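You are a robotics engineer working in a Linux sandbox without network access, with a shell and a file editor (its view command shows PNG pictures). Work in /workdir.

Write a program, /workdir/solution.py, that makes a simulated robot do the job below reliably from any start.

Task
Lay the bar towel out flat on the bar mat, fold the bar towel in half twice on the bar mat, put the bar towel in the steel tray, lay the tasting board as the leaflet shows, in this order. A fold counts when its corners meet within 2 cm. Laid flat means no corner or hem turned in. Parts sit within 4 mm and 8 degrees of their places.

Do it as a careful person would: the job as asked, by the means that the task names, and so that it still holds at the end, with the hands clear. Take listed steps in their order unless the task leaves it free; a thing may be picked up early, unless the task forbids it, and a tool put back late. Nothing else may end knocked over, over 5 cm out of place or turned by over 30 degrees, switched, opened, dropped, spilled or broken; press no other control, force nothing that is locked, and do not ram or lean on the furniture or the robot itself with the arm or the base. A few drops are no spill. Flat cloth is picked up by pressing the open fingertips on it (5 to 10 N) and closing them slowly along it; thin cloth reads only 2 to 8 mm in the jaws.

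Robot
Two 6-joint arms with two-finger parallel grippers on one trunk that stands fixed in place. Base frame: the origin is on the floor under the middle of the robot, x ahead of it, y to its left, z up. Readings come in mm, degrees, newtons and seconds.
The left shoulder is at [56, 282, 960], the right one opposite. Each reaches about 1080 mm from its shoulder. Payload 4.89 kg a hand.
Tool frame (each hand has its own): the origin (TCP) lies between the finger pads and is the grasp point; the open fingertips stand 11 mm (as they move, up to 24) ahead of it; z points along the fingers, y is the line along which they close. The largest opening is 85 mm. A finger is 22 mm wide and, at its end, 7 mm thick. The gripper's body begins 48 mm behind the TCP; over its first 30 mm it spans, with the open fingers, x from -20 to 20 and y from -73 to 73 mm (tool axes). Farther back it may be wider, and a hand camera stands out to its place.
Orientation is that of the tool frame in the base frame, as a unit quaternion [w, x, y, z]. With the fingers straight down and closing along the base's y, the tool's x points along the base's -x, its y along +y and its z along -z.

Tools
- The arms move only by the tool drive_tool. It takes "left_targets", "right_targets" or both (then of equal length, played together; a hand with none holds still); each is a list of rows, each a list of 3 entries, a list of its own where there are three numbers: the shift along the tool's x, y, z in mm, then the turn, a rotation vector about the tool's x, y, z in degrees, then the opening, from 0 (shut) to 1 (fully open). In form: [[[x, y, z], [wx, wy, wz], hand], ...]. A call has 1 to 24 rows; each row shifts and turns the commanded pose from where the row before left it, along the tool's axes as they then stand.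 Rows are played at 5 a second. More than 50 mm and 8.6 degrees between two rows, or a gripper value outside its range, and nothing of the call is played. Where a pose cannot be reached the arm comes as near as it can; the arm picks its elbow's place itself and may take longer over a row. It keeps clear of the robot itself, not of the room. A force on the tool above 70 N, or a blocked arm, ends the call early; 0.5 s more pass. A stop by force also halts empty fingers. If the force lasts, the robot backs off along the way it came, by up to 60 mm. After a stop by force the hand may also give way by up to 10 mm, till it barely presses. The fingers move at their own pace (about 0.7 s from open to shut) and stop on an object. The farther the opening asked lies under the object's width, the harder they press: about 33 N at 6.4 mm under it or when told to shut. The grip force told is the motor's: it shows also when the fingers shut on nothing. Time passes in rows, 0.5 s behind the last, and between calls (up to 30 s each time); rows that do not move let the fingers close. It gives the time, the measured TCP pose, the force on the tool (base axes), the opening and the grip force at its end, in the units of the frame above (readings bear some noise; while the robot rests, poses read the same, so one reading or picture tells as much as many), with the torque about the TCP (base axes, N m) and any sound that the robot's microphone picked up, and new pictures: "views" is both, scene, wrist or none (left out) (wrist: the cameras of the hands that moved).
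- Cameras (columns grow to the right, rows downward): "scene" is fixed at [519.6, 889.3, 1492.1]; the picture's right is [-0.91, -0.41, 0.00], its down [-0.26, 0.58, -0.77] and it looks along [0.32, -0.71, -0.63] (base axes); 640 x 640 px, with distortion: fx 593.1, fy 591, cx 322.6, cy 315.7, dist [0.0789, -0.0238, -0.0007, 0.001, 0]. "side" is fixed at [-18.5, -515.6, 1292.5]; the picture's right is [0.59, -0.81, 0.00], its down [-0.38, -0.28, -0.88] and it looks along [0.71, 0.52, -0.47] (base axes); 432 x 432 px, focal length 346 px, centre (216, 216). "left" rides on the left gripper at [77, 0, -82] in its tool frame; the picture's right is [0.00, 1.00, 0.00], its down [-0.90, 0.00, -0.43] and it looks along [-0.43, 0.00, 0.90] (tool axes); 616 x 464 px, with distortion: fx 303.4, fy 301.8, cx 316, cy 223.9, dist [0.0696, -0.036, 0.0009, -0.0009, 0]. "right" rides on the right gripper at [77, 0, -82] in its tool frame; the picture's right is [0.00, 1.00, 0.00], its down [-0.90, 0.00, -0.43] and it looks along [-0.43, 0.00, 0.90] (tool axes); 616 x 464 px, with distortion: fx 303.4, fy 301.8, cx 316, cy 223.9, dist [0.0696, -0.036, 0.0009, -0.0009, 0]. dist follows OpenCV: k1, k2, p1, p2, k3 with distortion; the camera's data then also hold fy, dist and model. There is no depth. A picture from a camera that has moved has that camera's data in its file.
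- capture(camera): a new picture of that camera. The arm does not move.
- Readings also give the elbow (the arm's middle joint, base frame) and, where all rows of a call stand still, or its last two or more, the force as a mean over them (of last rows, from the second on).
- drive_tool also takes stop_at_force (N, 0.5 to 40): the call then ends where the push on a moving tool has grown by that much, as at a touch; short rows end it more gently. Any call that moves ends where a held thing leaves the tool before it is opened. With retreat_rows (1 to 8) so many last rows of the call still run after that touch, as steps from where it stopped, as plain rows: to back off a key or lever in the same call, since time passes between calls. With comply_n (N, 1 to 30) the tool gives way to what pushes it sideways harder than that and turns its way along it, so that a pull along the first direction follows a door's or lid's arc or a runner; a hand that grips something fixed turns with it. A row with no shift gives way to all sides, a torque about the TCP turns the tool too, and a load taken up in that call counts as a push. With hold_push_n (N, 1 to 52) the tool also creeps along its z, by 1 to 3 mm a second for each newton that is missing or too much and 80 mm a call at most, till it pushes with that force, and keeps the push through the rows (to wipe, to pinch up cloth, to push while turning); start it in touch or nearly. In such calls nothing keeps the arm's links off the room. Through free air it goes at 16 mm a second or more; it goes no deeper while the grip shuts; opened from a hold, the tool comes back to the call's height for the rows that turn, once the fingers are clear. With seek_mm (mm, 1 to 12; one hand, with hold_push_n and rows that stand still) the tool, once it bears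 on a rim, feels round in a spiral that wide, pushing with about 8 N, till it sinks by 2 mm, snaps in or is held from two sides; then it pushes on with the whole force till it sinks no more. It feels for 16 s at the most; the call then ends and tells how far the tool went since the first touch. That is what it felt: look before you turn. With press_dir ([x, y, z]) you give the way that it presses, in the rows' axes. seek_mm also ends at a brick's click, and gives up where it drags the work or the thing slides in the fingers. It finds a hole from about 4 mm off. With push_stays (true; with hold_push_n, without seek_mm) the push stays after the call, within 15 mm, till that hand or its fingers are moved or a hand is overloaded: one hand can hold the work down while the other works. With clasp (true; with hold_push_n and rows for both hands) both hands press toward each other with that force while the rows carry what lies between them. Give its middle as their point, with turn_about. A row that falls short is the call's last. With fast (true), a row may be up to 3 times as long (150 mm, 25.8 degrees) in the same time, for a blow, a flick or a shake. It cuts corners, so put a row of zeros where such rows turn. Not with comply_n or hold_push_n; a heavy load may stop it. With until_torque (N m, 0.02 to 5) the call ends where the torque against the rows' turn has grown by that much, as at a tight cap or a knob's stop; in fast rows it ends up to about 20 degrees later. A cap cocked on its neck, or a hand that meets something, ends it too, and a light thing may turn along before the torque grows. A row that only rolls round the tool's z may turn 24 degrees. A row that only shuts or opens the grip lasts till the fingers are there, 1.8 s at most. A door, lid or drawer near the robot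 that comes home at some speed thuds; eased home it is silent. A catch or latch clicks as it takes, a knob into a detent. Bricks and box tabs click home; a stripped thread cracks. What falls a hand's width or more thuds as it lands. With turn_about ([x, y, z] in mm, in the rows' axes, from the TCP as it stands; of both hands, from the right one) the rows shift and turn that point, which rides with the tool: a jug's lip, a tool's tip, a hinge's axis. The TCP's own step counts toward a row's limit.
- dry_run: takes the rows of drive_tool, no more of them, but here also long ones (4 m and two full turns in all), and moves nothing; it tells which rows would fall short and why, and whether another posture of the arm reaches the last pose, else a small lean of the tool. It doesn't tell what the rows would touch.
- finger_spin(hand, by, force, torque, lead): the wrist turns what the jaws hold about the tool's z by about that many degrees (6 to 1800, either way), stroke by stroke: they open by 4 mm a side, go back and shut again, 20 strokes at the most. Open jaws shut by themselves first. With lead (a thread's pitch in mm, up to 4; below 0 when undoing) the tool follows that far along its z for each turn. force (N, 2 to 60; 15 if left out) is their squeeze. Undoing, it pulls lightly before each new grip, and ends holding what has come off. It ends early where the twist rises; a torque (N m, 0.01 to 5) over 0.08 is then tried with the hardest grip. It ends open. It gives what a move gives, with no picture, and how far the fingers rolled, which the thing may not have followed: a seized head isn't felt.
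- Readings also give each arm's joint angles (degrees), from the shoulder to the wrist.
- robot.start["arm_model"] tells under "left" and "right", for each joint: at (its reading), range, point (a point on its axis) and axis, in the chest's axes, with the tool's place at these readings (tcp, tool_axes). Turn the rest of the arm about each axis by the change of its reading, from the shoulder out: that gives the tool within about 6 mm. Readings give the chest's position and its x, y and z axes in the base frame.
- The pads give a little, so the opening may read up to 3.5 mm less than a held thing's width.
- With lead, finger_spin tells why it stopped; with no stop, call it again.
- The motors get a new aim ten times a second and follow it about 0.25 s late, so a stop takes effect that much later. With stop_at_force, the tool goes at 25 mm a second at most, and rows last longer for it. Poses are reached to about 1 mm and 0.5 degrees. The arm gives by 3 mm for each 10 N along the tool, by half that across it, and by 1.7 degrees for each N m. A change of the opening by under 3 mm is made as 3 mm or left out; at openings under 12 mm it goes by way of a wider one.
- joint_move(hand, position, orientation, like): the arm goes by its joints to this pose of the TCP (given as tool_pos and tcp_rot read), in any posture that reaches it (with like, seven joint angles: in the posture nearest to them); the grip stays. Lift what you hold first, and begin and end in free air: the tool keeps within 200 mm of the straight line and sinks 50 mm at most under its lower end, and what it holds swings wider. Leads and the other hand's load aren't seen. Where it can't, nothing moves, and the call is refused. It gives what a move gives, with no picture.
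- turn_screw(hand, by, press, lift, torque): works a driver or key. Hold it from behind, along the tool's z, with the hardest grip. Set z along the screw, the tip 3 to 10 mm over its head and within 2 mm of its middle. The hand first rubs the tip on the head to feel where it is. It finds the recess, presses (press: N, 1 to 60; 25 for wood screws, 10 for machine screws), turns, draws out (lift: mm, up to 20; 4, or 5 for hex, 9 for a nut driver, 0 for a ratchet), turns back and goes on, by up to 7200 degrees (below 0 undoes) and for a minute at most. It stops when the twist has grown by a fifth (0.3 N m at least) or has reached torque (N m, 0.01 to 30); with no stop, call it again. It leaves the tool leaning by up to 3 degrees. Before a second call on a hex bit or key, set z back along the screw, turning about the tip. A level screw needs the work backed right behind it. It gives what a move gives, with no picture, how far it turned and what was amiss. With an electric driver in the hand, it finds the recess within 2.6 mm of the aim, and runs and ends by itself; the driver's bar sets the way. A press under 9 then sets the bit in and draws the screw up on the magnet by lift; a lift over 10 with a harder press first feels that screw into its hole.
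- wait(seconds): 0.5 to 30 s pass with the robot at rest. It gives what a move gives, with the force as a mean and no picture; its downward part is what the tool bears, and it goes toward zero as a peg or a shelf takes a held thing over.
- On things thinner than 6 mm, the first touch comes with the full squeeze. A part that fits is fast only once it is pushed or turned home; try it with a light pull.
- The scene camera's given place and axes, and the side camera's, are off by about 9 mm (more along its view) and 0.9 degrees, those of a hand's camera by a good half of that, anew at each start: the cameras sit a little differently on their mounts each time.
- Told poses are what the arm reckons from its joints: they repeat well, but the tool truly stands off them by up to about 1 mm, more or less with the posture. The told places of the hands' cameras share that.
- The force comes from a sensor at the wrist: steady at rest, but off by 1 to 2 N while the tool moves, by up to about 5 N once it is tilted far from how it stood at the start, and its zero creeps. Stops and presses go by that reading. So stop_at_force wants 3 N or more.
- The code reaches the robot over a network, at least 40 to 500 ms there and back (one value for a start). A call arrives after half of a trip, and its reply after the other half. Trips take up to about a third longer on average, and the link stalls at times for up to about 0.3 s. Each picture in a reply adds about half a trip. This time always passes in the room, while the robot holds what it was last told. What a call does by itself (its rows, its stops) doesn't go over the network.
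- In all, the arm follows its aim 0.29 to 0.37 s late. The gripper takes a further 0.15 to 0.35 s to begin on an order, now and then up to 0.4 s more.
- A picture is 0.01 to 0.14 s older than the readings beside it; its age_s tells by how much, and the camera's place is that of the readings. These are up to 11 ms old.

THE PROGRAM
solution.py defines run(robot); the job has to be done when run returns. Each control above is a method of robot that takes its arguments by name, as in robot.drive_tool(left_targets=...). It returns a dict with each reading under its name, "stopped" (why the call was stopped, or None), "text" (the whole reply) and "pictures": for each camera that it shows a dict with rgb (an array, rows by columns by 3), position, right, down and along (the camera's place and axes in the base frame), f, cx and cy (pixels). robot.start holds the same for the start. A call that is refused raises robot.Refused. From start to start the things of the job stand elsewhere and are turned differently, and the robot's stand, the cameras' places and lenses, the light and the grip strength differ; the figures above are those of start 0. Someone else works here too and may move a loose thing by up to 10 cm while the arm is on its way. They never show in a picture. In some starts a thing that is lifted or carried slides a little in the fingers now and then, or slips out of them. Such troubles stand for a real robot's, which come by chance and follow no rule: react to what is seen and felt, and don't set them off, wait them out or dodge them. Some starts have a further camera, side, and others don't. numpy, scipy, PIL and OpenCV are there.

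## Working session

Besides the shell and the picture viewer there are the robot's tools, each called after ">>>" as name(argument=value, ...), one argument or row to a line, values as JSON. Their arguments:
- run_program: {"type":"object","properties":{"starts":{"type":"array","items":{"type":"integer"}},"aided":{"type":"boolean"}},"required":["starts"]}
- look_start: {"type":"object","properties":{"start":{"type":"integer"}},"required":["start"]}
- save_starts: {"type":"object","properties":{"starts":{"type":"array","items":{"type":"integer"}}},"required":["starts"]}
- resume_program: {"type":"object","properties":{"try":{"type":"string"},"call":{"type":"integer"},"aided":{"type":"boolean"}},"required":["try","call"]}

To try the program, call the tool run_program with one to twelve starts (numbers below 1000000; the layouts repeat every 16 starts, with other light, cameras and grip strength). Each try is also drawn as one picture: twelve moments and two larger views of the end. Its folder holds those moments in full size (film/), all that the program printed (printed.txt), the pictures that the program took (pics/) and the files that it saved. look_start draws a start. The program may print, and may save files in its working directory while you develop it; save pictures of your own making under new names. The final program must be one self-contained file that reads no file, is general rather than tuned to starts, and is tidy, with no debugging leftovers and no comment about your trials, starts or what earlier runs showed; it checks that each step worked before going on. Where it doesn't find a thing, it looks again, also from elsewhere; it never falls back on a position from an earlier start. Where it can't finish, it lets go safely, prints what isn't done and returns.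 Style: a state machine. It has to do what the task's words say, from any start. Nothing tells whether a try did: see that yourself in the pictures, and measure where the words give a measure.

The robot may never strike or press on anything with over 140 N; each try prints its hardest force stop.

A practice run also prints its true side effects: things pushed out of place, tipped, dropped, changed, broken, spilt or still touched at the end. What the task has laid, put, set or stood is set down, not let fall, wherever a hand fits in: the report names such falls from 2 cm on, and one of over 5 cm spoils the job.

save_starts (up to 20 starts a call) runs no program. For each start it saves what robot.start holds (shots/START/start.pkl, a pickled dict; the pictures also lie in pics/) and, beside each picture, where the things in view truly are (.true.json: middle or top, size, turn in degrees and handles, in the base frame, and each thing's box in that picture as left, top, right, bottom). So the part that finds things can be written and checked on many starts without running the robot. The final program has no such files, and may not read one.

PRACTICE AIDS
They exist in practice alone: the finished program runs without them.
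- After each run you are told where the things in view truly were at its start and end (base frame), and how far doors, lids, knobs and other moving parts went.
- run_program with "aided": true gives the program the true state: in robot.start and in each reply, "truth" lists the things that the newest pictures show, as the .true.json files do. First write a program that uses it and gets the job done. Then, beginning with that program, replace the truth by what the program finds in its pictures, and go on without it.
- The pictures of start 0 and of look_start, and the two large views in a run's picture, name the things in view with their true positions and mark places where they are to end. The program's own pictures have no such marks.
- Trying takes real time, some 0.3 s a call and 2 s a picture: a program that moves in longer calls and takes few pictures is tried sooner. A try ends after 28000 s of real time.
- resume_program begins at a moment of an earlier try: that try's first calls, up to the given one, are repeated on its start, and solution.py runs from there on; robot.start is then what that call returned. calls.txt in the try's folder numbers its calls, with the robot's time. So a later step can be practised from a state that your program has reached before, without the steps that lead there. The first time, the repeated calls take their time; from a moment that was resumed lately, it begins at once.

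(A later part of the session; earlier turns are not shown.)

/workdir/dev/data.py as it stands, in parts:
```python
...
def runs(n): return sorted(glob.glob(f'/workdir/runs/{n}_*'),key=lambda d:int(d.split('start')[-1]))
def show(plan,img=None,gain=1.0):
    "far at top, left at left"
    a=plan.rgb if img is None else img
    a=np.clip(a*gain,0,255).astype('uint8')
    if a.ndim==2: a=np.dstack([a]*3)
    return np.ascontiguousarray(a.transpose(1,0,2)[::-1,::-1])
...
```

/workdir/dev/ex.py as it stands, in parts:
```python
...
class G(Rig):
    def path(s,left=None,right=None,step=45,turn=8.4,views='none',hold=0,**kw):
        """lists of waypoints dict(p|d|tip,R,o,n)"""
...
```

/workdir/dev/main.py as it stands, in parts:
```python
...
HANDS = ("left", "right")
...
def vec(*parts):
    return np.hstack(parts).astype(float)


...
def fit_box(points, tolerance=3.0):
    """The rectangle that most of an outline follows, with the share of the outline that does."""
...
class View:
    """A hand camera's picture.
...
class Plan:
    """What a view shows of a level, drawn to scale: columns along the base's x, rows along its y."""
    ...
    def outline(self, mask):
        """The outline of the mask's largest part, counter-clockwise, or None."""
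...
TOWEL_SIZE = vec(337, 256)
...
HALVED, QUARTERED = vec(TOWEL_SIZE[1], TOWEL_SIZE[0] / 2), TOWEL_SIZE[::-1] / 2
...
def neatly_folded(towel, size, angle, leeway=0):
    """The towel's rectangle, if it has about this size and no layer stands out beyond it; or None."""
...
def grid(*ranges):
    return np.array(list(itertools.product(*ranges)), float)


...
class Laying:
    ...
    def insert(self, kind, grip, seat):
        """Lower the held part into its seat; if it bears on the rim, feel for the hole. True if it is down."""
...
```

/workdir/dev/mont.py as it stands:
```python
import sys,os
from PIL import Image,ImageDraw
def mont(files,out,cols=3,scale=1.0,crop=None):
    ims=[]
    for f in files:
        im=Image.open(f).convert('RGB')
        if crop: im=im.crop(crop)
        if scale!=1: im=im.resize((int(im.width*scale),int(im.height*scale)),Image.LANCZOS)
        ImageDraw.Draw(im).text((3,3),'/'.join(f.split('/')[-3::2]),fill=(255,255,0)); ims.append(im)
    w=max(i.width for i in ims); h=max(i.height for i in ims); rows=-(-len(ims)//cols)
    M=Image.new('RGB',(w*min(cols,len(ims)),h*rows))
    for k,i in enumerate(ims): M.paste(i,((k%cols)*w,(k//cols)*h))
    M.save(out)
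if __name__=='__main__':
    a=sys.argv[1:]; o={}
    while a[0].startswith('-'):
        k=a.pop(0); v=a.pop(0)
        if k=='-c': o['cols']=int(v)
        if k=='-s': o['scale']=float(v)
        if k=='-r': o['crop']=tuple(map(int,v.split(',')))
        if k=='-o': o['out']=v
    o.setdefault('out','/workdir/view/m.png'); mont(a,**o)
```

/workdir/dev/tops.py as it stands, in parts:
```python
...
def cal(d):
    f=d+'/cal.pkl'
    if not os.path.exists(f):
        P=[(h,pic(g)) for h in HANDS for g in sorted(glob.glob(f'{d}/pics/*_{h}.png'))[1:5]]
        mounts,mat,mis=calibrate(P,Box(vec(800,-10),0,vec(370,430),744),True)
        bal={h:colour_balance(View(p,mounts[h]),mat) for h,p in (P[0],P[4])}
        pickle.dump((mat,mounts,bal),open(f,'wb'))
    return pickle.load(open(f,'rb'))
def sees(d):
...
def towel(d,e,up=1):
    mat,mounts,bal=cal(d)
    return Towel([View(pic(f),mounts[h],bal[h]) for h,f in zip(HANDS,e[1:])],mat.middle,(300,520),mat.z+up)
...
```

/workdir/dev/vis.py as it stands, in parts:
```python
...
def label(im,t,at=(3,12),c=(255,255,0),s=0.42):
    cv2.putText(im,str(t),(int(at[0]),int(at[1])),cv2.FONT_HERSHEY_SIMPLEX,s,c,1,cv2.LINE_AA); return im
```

View /workdir/view/t194.png

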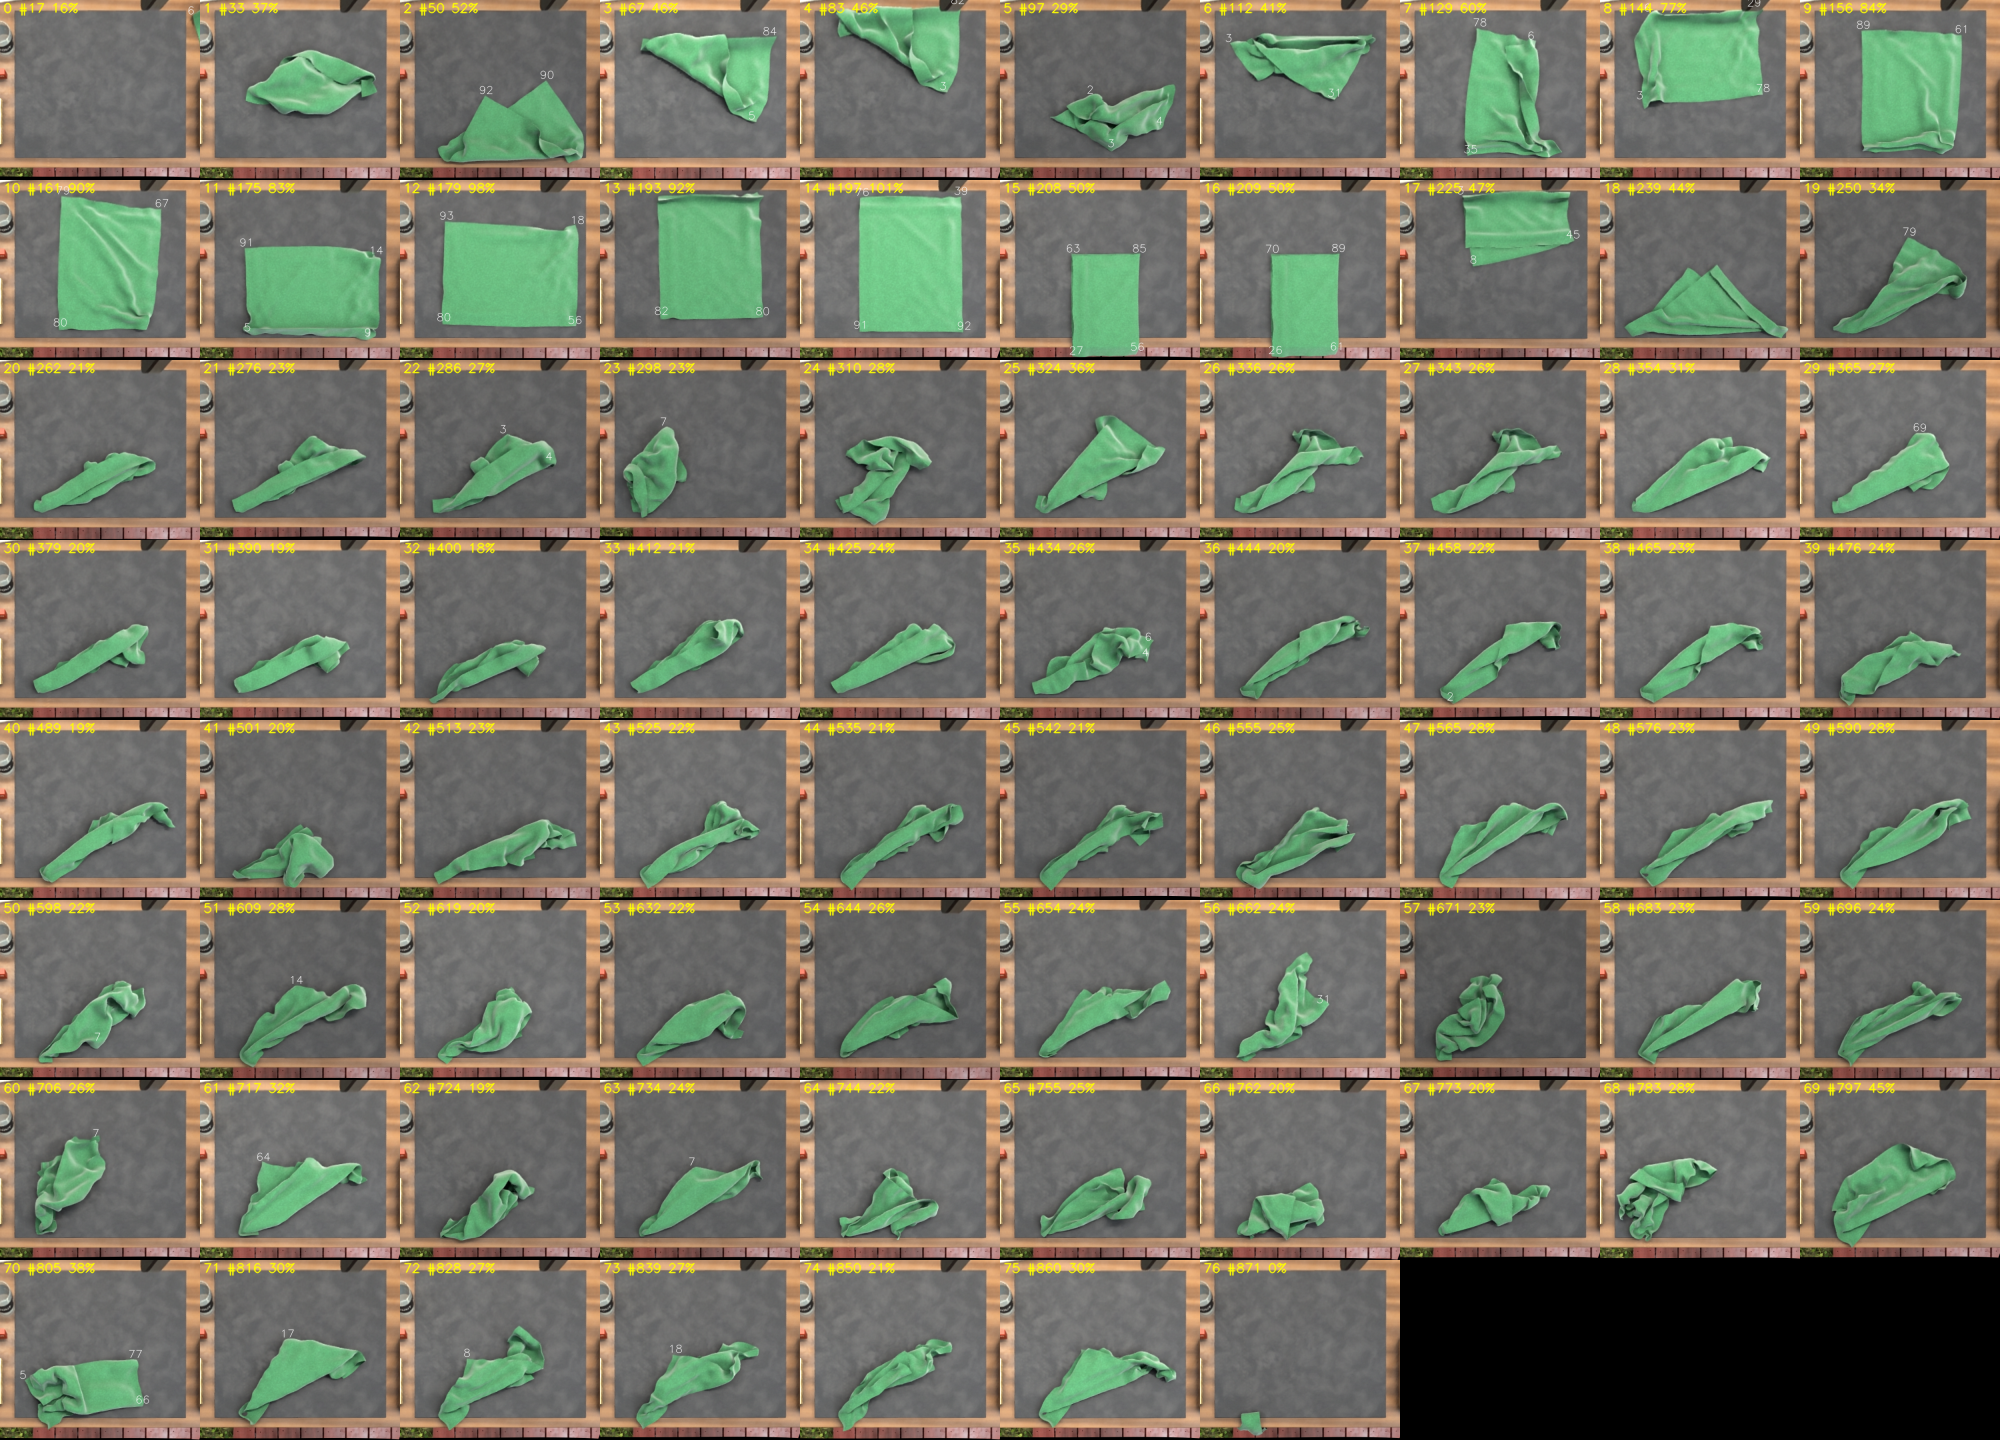

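View /workdir/view/t199.png

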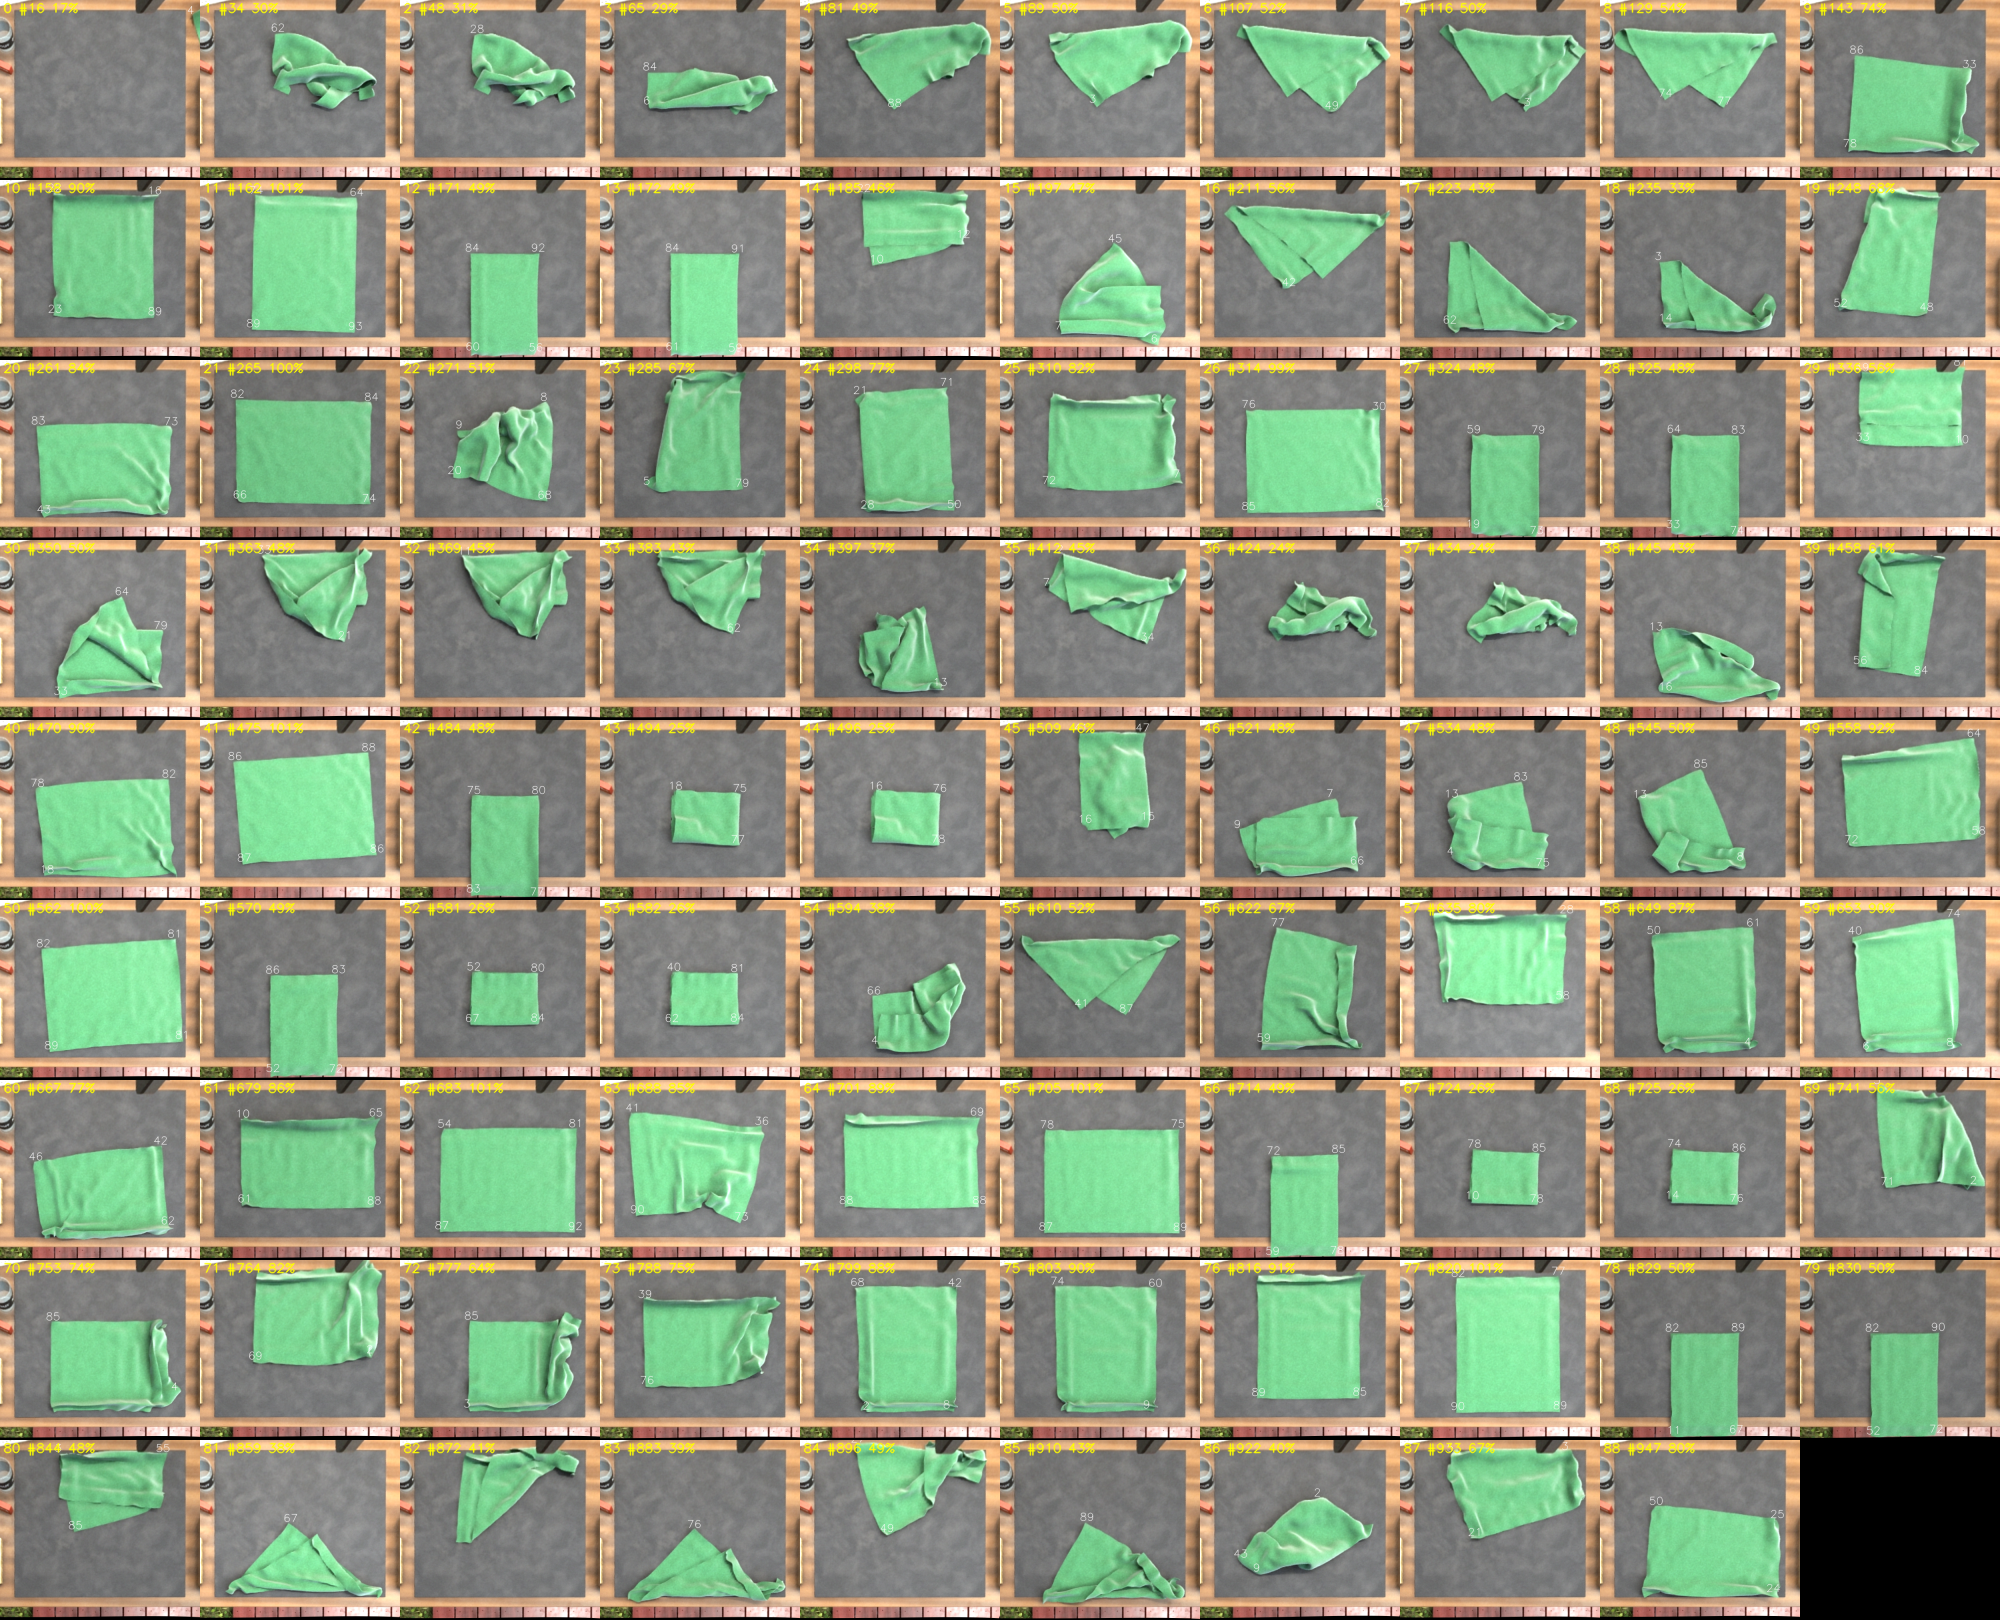

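```bash
cd /workdir && python3 dev/mont.py -c 4 -s 1.1 runs/075_start194/film/0[4-9]* runs/075_start194/film/1*; cat > dev/neat.py <<'E'
import sys; sys.path.insert(0,'/workdir/dev')
from tops import *
import re
for d in runs(sys.argv[1]):
    T=np.array([float(l.split()[1]) for l in open(d+'/calls.txt')]); S=sees(d); out=[]
    main.note=lambda *a: out.append(a)
    prev=None
    for k,e in enumerate(S):
        im=pic(e[1])['rgb']; 
        t=towel(d,e)
        if not t.found: continue
        box,share=fit_box(t.outline); f=t.area/TOWEL_SIZE.prod()
        if share>0.7 and (0.44<f<0.54 or 0.22<f<0.3):
            if f<0.3: t=towel(d,e,10)
            size=HALVED if f>0.3 else QUARTERED
            ok=neatly_folded(t,size,0); a=out[-1]
            print(d[-3:],k,'H' if f>0.3 else 'Q',bool(ok),'mid',a[1],'ang',a[2],'size',a[3],'share',a[4],'longest',a[5],'wide',a[6],'gap',a[7],flush=True)
E
timeout 400 python3 dev/neat.py 075
```

```text
192 17 H True mid [698.3 -21.8] ang -0.6 size [246.1 166.9] share 97 longest 251.5 wide 169.4 gap 1.5
192 18 Q True mid [758.5 -21.2] ang -0.5 size [125.9 164.1] share 97 longest 128.6 wide 170.3 gap 4.3
193 7 H True mid [696.9 -20.7] ang 0.0 size [244.7 166.8] share 98 longest 248.7 wide 169.1 gap 2.9
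193 8 Q True mid [758.5 -19.8] ang -0.6 size [127.2 164.6] share 97 longest 129.4 wide 169.3 gap 5.1
194 15 H False mid [697.7 -22. ] ang 0.7 size [255.4 166.9] share 92 longest 263.8 wide 169.7 gap 1.7
194 16 H False mid [698.1 -20.8] ang 0.5 size [253.9 166.9] share 93 longest 264.2 wide 169.7 gap 1.6
195 10 H True mid [699.  -21.3] ang 0.0 size [250.5 169.1] share 97 longest 255.0 wide 171.0 gap 3.1
195 11 Q True mid [760.1 -20.7] ang -0.4 size [127.  164.8] share 97 longest 128.5 wide 171.2 gap 2.3
196 10 H True mid [697.8 -18.5] ang 0.7 size [248.6 166.6] share 98 longest 254.9 wide 169.0 gap 1.7
196 11 Q True mid [757.7 -18. ] ang 0.5 size [128.5 162.7] share 93 longest 131.4 wide 170.8 gap 1.8
197 6 H True mid [695.5 -19.2] ang 0.3 size [249.8 165.9] share 94 longest 255.0 wide 169.6 gap 4.6
197 7 Q True mid [756.5 -19.7] ang 0.3 size [124.5 164.5] share 98 longest 126.0 wide 170.0 gap 5.2
197 8 Q True mid [ 730.1 -364.2] ang -0.3 size [126.3 162.1] share 96 longest 127.2 wide 169.5 gap 2.8
197 9 Q True mid [ 730.1 -364.6] ang -0.4 size [126.2 162.3] share 96 longest 127.2 wide 170.5 gap 3.3
197 34 H True mid [699.  -18.9] ang -0.6 size [248.2 167.1] share 94 longest 253.7 wide 168.5 gap 1.5
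197 35 Q True mid [759.  -18.8] ang -0.8 size [128.5 164.2] share 99 longest 130.0 wide 170.1 gap 3.5
198 11 H True mid [701.2 -16.4] ang 0.4 size [254.6 167.9] share 99 longest 258.5 wide 170.6 gap 2.5
198 12 Q True mid [763.9 -14.7] ang -0.8 size [128.2 164.8] share 95 longest 131.5 wide 169.9 gap 4.8
199 12 H False mid [700. -20.] ang 0.2 size [252.1 166.6] share 93 longest 264.0 wide 167.9 gap 1.0
199 13 H False mid [699.7 -19.9] ang 0.1 size [252.3 166.6] share 89 longest 264.0 wide 167.3 gap 1.0
199 27 H False mid [697.  -19.6] ang -0.3 size [249.9 163.9] share 92 longest 261.1 wide 166.7 gap 1.6
199 28 H True mid [696.8 -19.7] ang -0.4 size [249.9 164. ] share 93 longest 258.0 wide 166.8 gap 1.4
199 42 H True mid [695.7 -19. ] ang -0.8 size [249.5 164.3] share 96 longest 256.5 wide 168.3 gap 2.7
199 43 Q True mid [764.1 -21. ] ang -3.4 size [127.  163.4] share 98 longest 131.4 wide 169.6 gap 4.7
199 44 Q True mid [764.2 -20.9] ang -3.4 size [127.  162.8] share 98 longest 131.4 wide 169.1 gap 4.6
199 45 H False mid [857.4 -40.7] ang 2.4 size [238.6 161.4] share 79 longest 266.4 wide 167.1 gap 2.8
199 51 H True mid [697.4 -18.9] ang 0.4 size [250.6 167. ] share 94 longest 259.4 wide 170.7 gap 3.7
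199 52 Q False mid [760.8 -17.9] ang -0.3 size [129.5 164.4] share 96 longest 134.3 wide 170.1 gap 4.2
199 53 Q False mid [760.7 -18. ] ang -0.5 size [129.4 163.6] share 96 longest 133.7 wide 170.2 gap 3.8
199 66 H True mid [695.4 -20.5] ang 0.3 size [250.9 168. ] share 93 longest 259.2 wide 170.3 gap 4.5
199 67 Q False mid [763.3 -18.5] ang -2.5 size [129.  163.2] share 96 longest 132.5 wide 170.4 gap 2.0
199 68 Q False mid [763.6 -18.6] ang -2.5 size [129.  163.1] share 95 longest 132.8 wide 170.7 gap 1.9
199 78 H False mid [698.1 -20.1] ang 0.3 size [257.7 166.4] share 92 longest 269.4 wide 168.0 gap 1.4
199 79 H False mid [698.2 -20. ] ang 0.3 size [257.5 166.4] share 95 longest 263.8 wide 167.9 gap 1.5
200 8 H False mid [701.3 -15. ] ang 1.7 size [258.4 167.1] share 88 longest 269.5 wide 170.5 gap 4.1
200 9 H False mid [701.2 -14.8] ang 1.7 size [258.8 167.2] share 89 longest 267.1 wide 170.8 gap 4.1
200 32 H True mid [697.6 -19. ] ang 0.7 size [248.  168.7] share 92 longest 255.5 wide 171.1 gap 3.6
200 33 Q False mid [765.3 -15.6] ang -3.1 size [131.  164.7] share 91 longest 141.0 wide 170.7 gap 3.5
200 34 Q False mid [765.3 -15.6] ang -3.6 size [131.1 164.7] share 85 longest 140.6 wide 171.6 gap 3.4
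200 46 H True mid [694. -19.] ang 0.7 size [251.6 168.7] share 95 longest 255.5 wide 171.0 gap 2.0
200 47 Q False mid [764.9 -16.2] ang -1.6 size [128.1 165.5] share 87 longest 139.1 wide 171.3 gap 4.1
200 48 Q False mid [765.2 -16.1] ang -1.7 size [127.9 165.7] share 89 longest 139.0 wide 170.4 gap 4.0
200 57 H True mid [699.9 -17.5] ang 0.6 size [255.7 164.2] share 99 longest 260.1 wide 168.1 gap 3.4
200 58 Q True mid [763.1 -17.2] ang 0.4 size [128.1 164.9] share 99 longest 129.5 wide 169.8 gap 4.1
201 43 H True mid [696.1 -20.2] ang 0.3 size [255.4 166.5] share 98 longest 259.7 wide 168.7 gap 1.7
201 44 Q True mid [763.6 -20.1] ang -2.7 size [127.9 166.1] share 96 longest 130.6 wide 171.2 gap 7.8
202 9 H True mid [698.1 -20.6] ang -0.4 size [250.8 168.2] share 98 longest 252.5 wide 171.5 gap 1.5
202 10 Q True mid [758.8 -19.4] ang -0.7 size [127.1 164.5] share 96 longest 128.4 wide 171.3 gap 2.9
203 22 H True mid [696.  -18.5] ang -0.3 size [245.6 165. ] share 98 longest 249.3 wide 168.8 gap 3.2
203 23 Q True mid [757.  -17.9] ang -0.7 size [127.4 163.6] share 95 longest 129.9 wide 168.4 gap 3.1
```

View /workdir/view/m.png

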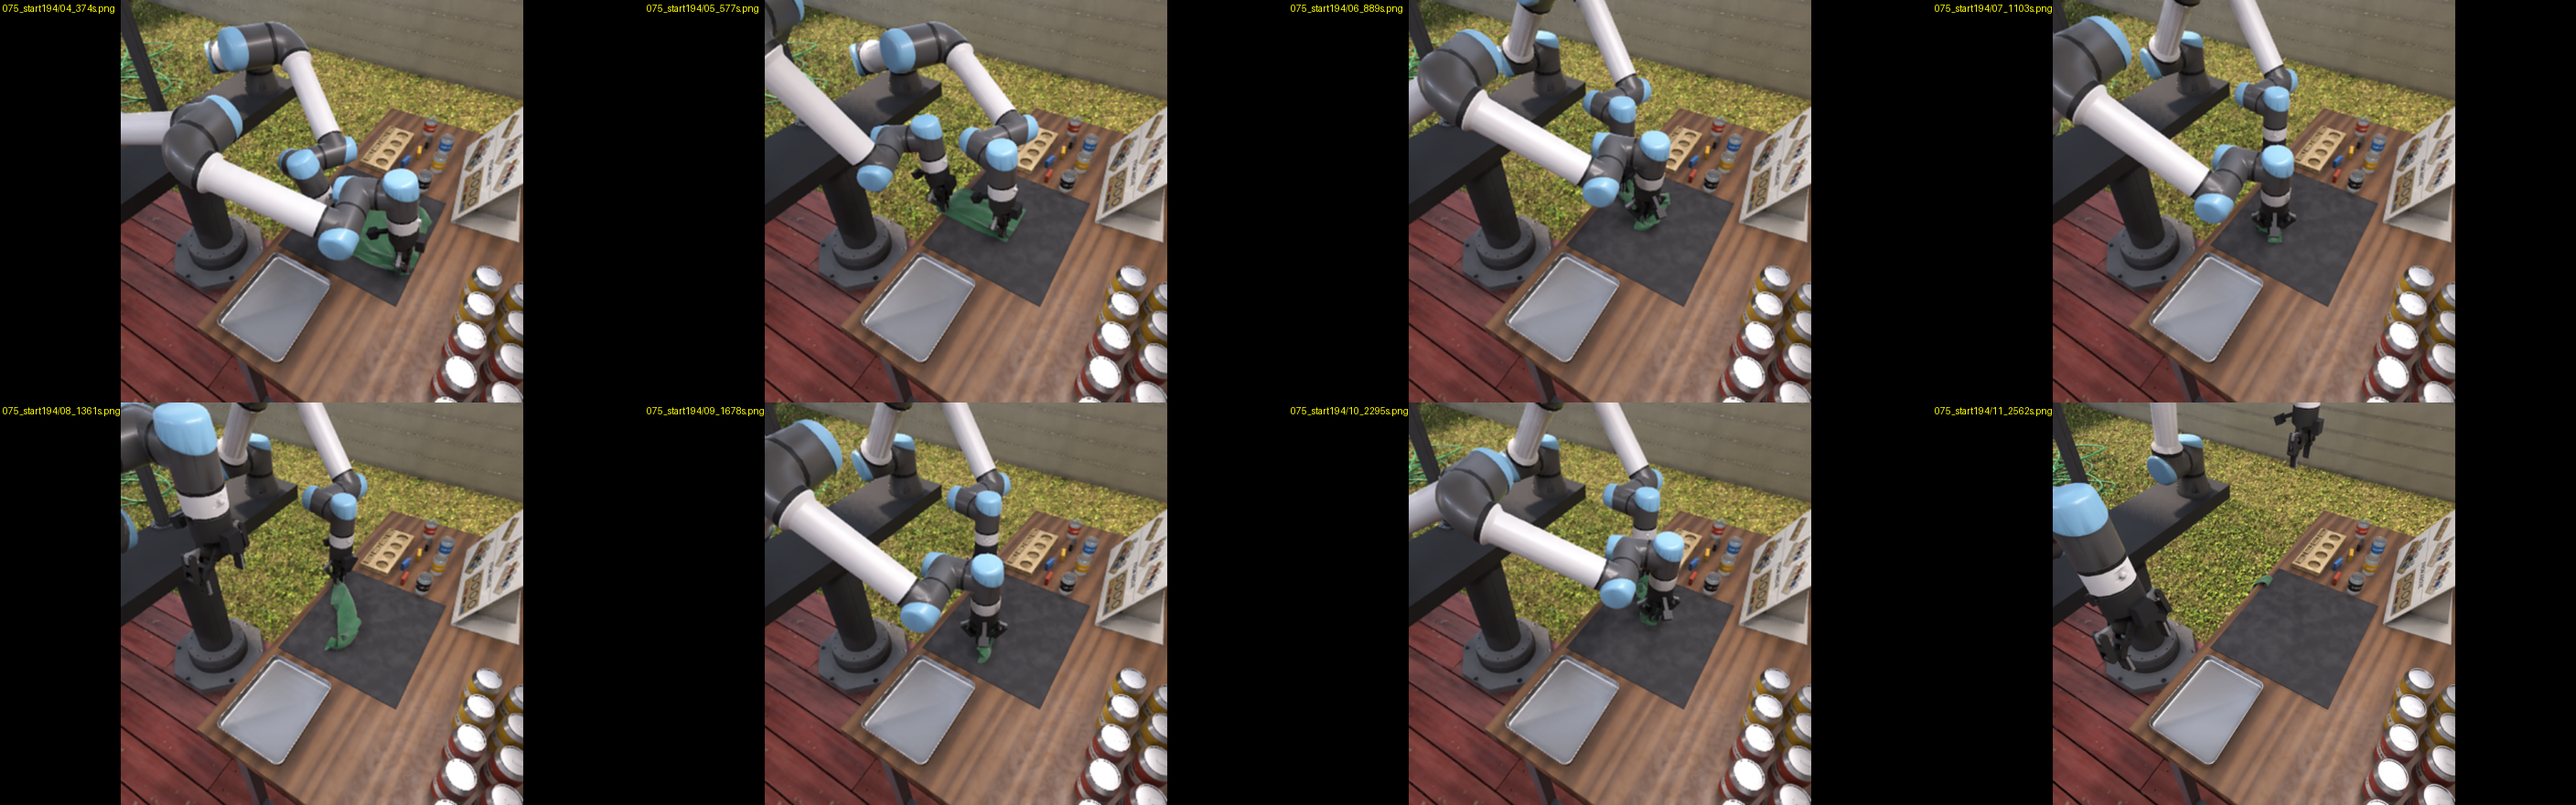

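```bash
cd /workdir && cat dev/outl.py; cat dev/outl1.py; python3 dev/outl1.py 2>&1 | tail -80
```

```text
import sys,glob,pickle,numpy as np
sys.path.insert(0,'/workdir/dev'); from main import *
np.set_printoptions(precision=0,suppress=True,linewidth=200)
rows=[]
for f in sorted(glob.glob('/workdir/runs/*/outline*.pkl')):
    st,o,t=pickle.load(open(f,'rb')); c=np.array(t['own_corners'])
    if st=='FIRST_FOLD': continue
    if length(o.mean(0)-c[:,:2].mean(0))>200: continue
    b,share=fit_box(o); b=facing(b,0); l=b.local(o)
    sp=max(length(a-q) for a in c for q in c)
    left=l[(l[:,1]>b.size[1]/2-30)]; right=l[(l[:,1]<-b.size[1]/2+30)]
    far=l[l[:,0]>b.size[0]/2-30]
    gaps=[np.linalg.norm(o-k,axis=1).min() for k in b.corners()]
    cl=b.local(c[np.argsort(c[:,2])]); 
    rows.append((sp,f"{f[14:26]} {st[:4]} {'T' if o.mean(0)[1]<-250 else 'm'} sp {sp:3.0f} share {share:.2f} size {b.size} Lleft {np.ptp(left[:,0]):.0f} Lright {np.ptp(right[:,0]):.0f} Wfar {np.ptp(far[:,1]):.0f} gaps {np.round(gaps)} top {t['top_z']:.0f} x {cl[:,0]-b.size[0]/2} y {cl[:,1]-b.size[1]/2}"))
for r in sorted(rows): print(r[1])
import sys,glob,pickle,numpy as np
sys.path.insert(0,'/workdir/dev'); from main import *
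np.set_printoptions(precision=0,suppress=True,linewidth=200)
rows=[]
for f in sorted(glob.glob('/workdir/runs/*/outline*.pkl')):
    st,o,t=pickle.load(open(f,'rb')); c=np.array(t['own_corners'])
    if st!='FIRST_FOLD': continue
    b,share=fit_box(o); b=facing(b,0); l=b.local(o)
    sp=min(max(length((c[0]-c[k])),length(np.subtract(*[c[j] for j in (1,2,3) if j!=k]))) for k in (1,2,3))
    ahead,aside=l.T
    longest = max(np.ptp(ahead[side * aside > side * np.median(aside)]) for side in (1, -1))
    gaps=[np.linalg.norm(o-k,axis=1).min() for k in b.corners()]
    cl=b.local(c[np.argsort(c[:,0])]); 
    rows.append((sp,f"{f[14:26]} {f[-6:-4]} sp {sp:3.0f} share {share:.2f} size {b.size} L {longest:.0f} W {np.ptp(aside):.0f} gaps {np.round(gaps)} top {t['top_z']:.0f} x {cl[:,0]} y {cl[:,1]-b.size[1]/2} z {c[np.argsort(c[:,0])][:,2]-744}"))
for r in sorted(rows): print(r[1])
066_start175 08 sp   5 share 0.96 size [253. 170.] L 256 W 172 gaps [2. 7. 7. 2.] top 752 x [-128. -125.  122.  125.] y [-5. -4. -0. -0.] z [-14. -10.   1.   2.]
064_start165 08 sp   6 share 0.97 size [251. 166.] L 253 W 169 gaps [5. 4. 9. 1.] top 754 x [-132. -127.  120.  124.] y [ 0. -3.  1. -1.] z [-13. -12.   2.   2.]
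066_start168 16 sp   6 share 0.98 size [252. 168.] L 255 W 172 gaps [3. 4. 7. 1.] top 755 x [-130. -128.  125.  125.] y [-3. -4. -4. -2.] z [ -7. -13.   1.   2.]
066_start177 12 sp   6 share 0.97 size [255. 167.] L 260 W 169 gaps [1. 5. 7. 1.] top 754 x [-128. -128.  122.  128.] y [-5. -2. -2. -1.] z [-11. -13.   3.   1.]
064_start162 06 sp   8 share 0.94 size [249. 168.] L 252 W 171 gaps [4. 4. 9. 2.] top 753 x [-133. -128.  117.  119.] y [-2. -1. -3.  0.] z [-20. -14.   1.   2.]
066_start173 07 sp   8 share 0.96 size [253. 166.] L 257 W 169 gaps [3. 9. 8. 0.] top 753 x [-127. -125.  125.  126.] y [-2. -5. -4. -1.] z [-18. -11.   3.   1.]
066_start171 17 sp   8 share 0.97 size [251. 168.] L 254 W 171 gaps [ 5.  3. 10.  0.] top 756 x [-132. -128.  119.  122.] y [-1. -3. -3. -5.] z [-11. -18.   8.   8.]
064_start167 17 sp   9 share 0.97 size [248. 170.] L 252 W 172 gaps [1. 7. 5. 2.] top 752 x [-131. -127.  119.  121.] y [-7. -4. -2. -2.] z [-23. -16.   2.   4.]
066_start170 21 sp   9 share 0.98 size [251. 170.] L 254 W 172 gaps [4. 5. 8. 1.] top 754 x [-126. -122.  123.  124.] y [-0. -4. -4. -3.] z [-14. -21.   3.   1.]
064_start163 08 sp   9 share 0.97 size [253. 166.] L 257 W 169 gaps [3. 6. 5. 1.] top 755 x [-132. -127.  123.  124.] y [-7. -1.  1.  2.] z [-15. -10.   3.   1.]
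066_start172 14 sp  11 share 0.93 size [251. 168.] L 255 W 171 gaps [2. 6. 6. 1.] top 753 x [-131. -128.  119.  125.] y [-2. -4. -3.  0.] z [ -8. -18.   9.   1.]
066_start177 17 sp  11 share 0.98 size [255. 167.] L 257 W 169 gaps [2. 5. 8. 2.] top 755 x [-129. -127.  120.  127.] y [-1. -4. -5. -1.] z [-13. -10.   8.   1.]
064_start157 11 sp  11 share 0.98 size [250. 168.] L 253 W 169 gaps [4. 2. 9. 1.] top 756 x [-131. -126.  121.  124.] y [-1. -4. -5. -3.] z [-12. -21.  10.   1.]
064_start166 10 sp  11 share 0.98 size [249. 168.] L 252 W 172 gaps [5. 4. 8. 0.] top 757 x [-128. -124.  120.  122.] y [ 1.  1.  0. -4.] z [ -9. -19.  10.   9.]
066_start172 07 sp  13 share 0.98 size [251. 168.] L 254 W 171 gaps [4. 3. 8. 7.] top 755 x [-131. -128.  122.  124.] y [ 1. -0. -3. -2.] z [ -7. -20.   1.   2.]
064_start156 07 sp  16 share 0.87 size [246. 168.] L 259 W 172 gaps [2. 6. 8. 1.] top 754 x [-130. -124.  122.  122.] y [ -4. -15.  -3.  -4.] z [-19.  -9.   3.   1.]
066_start176 10 sp  16 share 0.95 size [252. 167.] L 260 W 169 gaps [2. 2. 9. 1.] top 752 x [-135. -129.  120.  126.] y [-2.  1.  0.  0.] z [ -1. -16.   4.   1.]
066_start179 09 sp  21 share 0.92 size [249. 167.] L 257 W 170 gaps [1. 3. 7. 4.] top 755 x [-133. -126.  121.  123.] y [-4. -4.  0.  1.] z [ -1. -21.   2.   7.]
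064_start159 08 sp  24 share 0.97 size [249. 168.] L 257 W 170 gaps [3. 3. 3. 1.] top 755 x [-134. -132.  118.  120.] y [-5. -4. -4. -1.] z [  2. -22.   2.   4.]
066_start170 12 sp  25 share 0.92 size [247. 166.] L 257 W 171 gaps [2. 9. 1. 1.] top 758 x [-128. -123.  109.  123.] y [-23.  -5.   1.  -1.] z [-36. -19.   1.   1.]
066_start178 11 sp  25 share 0.97 size [250. 167.] L 256 W 171 gaps [2. 2. 6. 1.] top 753 x [-131. -123.  122.  124.] y [-2. -2. -3. -0.] z [  3. -21.   4.   7.]
066_start171 08 sp  28 share 0.80 size [255. 166.] L 261 W 174 gaps [16. 11.  1.  4.] top 758 x [-138. -128.  111.  130.] y [-11. -13.  -3. -22.] z [-24.   2.   1.   5.]
```

```bash
cd /workdir && cat > dev/zoomq.py <<'E'
import sys; sys.path.insert(0,'/workdir/dev')
from tops import *
ims=[]
for s,k in [(194,15),(199,12),(199,27),(199,78),(200,8),(198,11),(199,52),(199,67),(200,33),(200,47),(199,43),(197,7)]:
    d=f'/workdir/runs/075_start{s}'; e=sees(d)[k]; t=towel(d,e); q=t.area<30000
    mat,mo,bal=cal(d); c=vec(760,-18) if q else vec(697,-20)
    row=[]
    for h,f in zip(HANDS,e[1:]):
        p=Plan(View(pic(f),mo[h],bal[h]),c,(90,105) if q else (150,105),745+9*q,0.7); row.append(show(p,gain=1.5))
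    im=np.ascontiguousarray(row[0])
    if q: t=towel(d,e,10)
    for x in t.outline[::3]: cv2.circle(im,px(p,x),0,(255,0,255),-1)
    ims.append(label(im,f'{s} {k}'))
grid(ims,6)
E
python3 dev/zoomq.py
```

```text
(no output)
```

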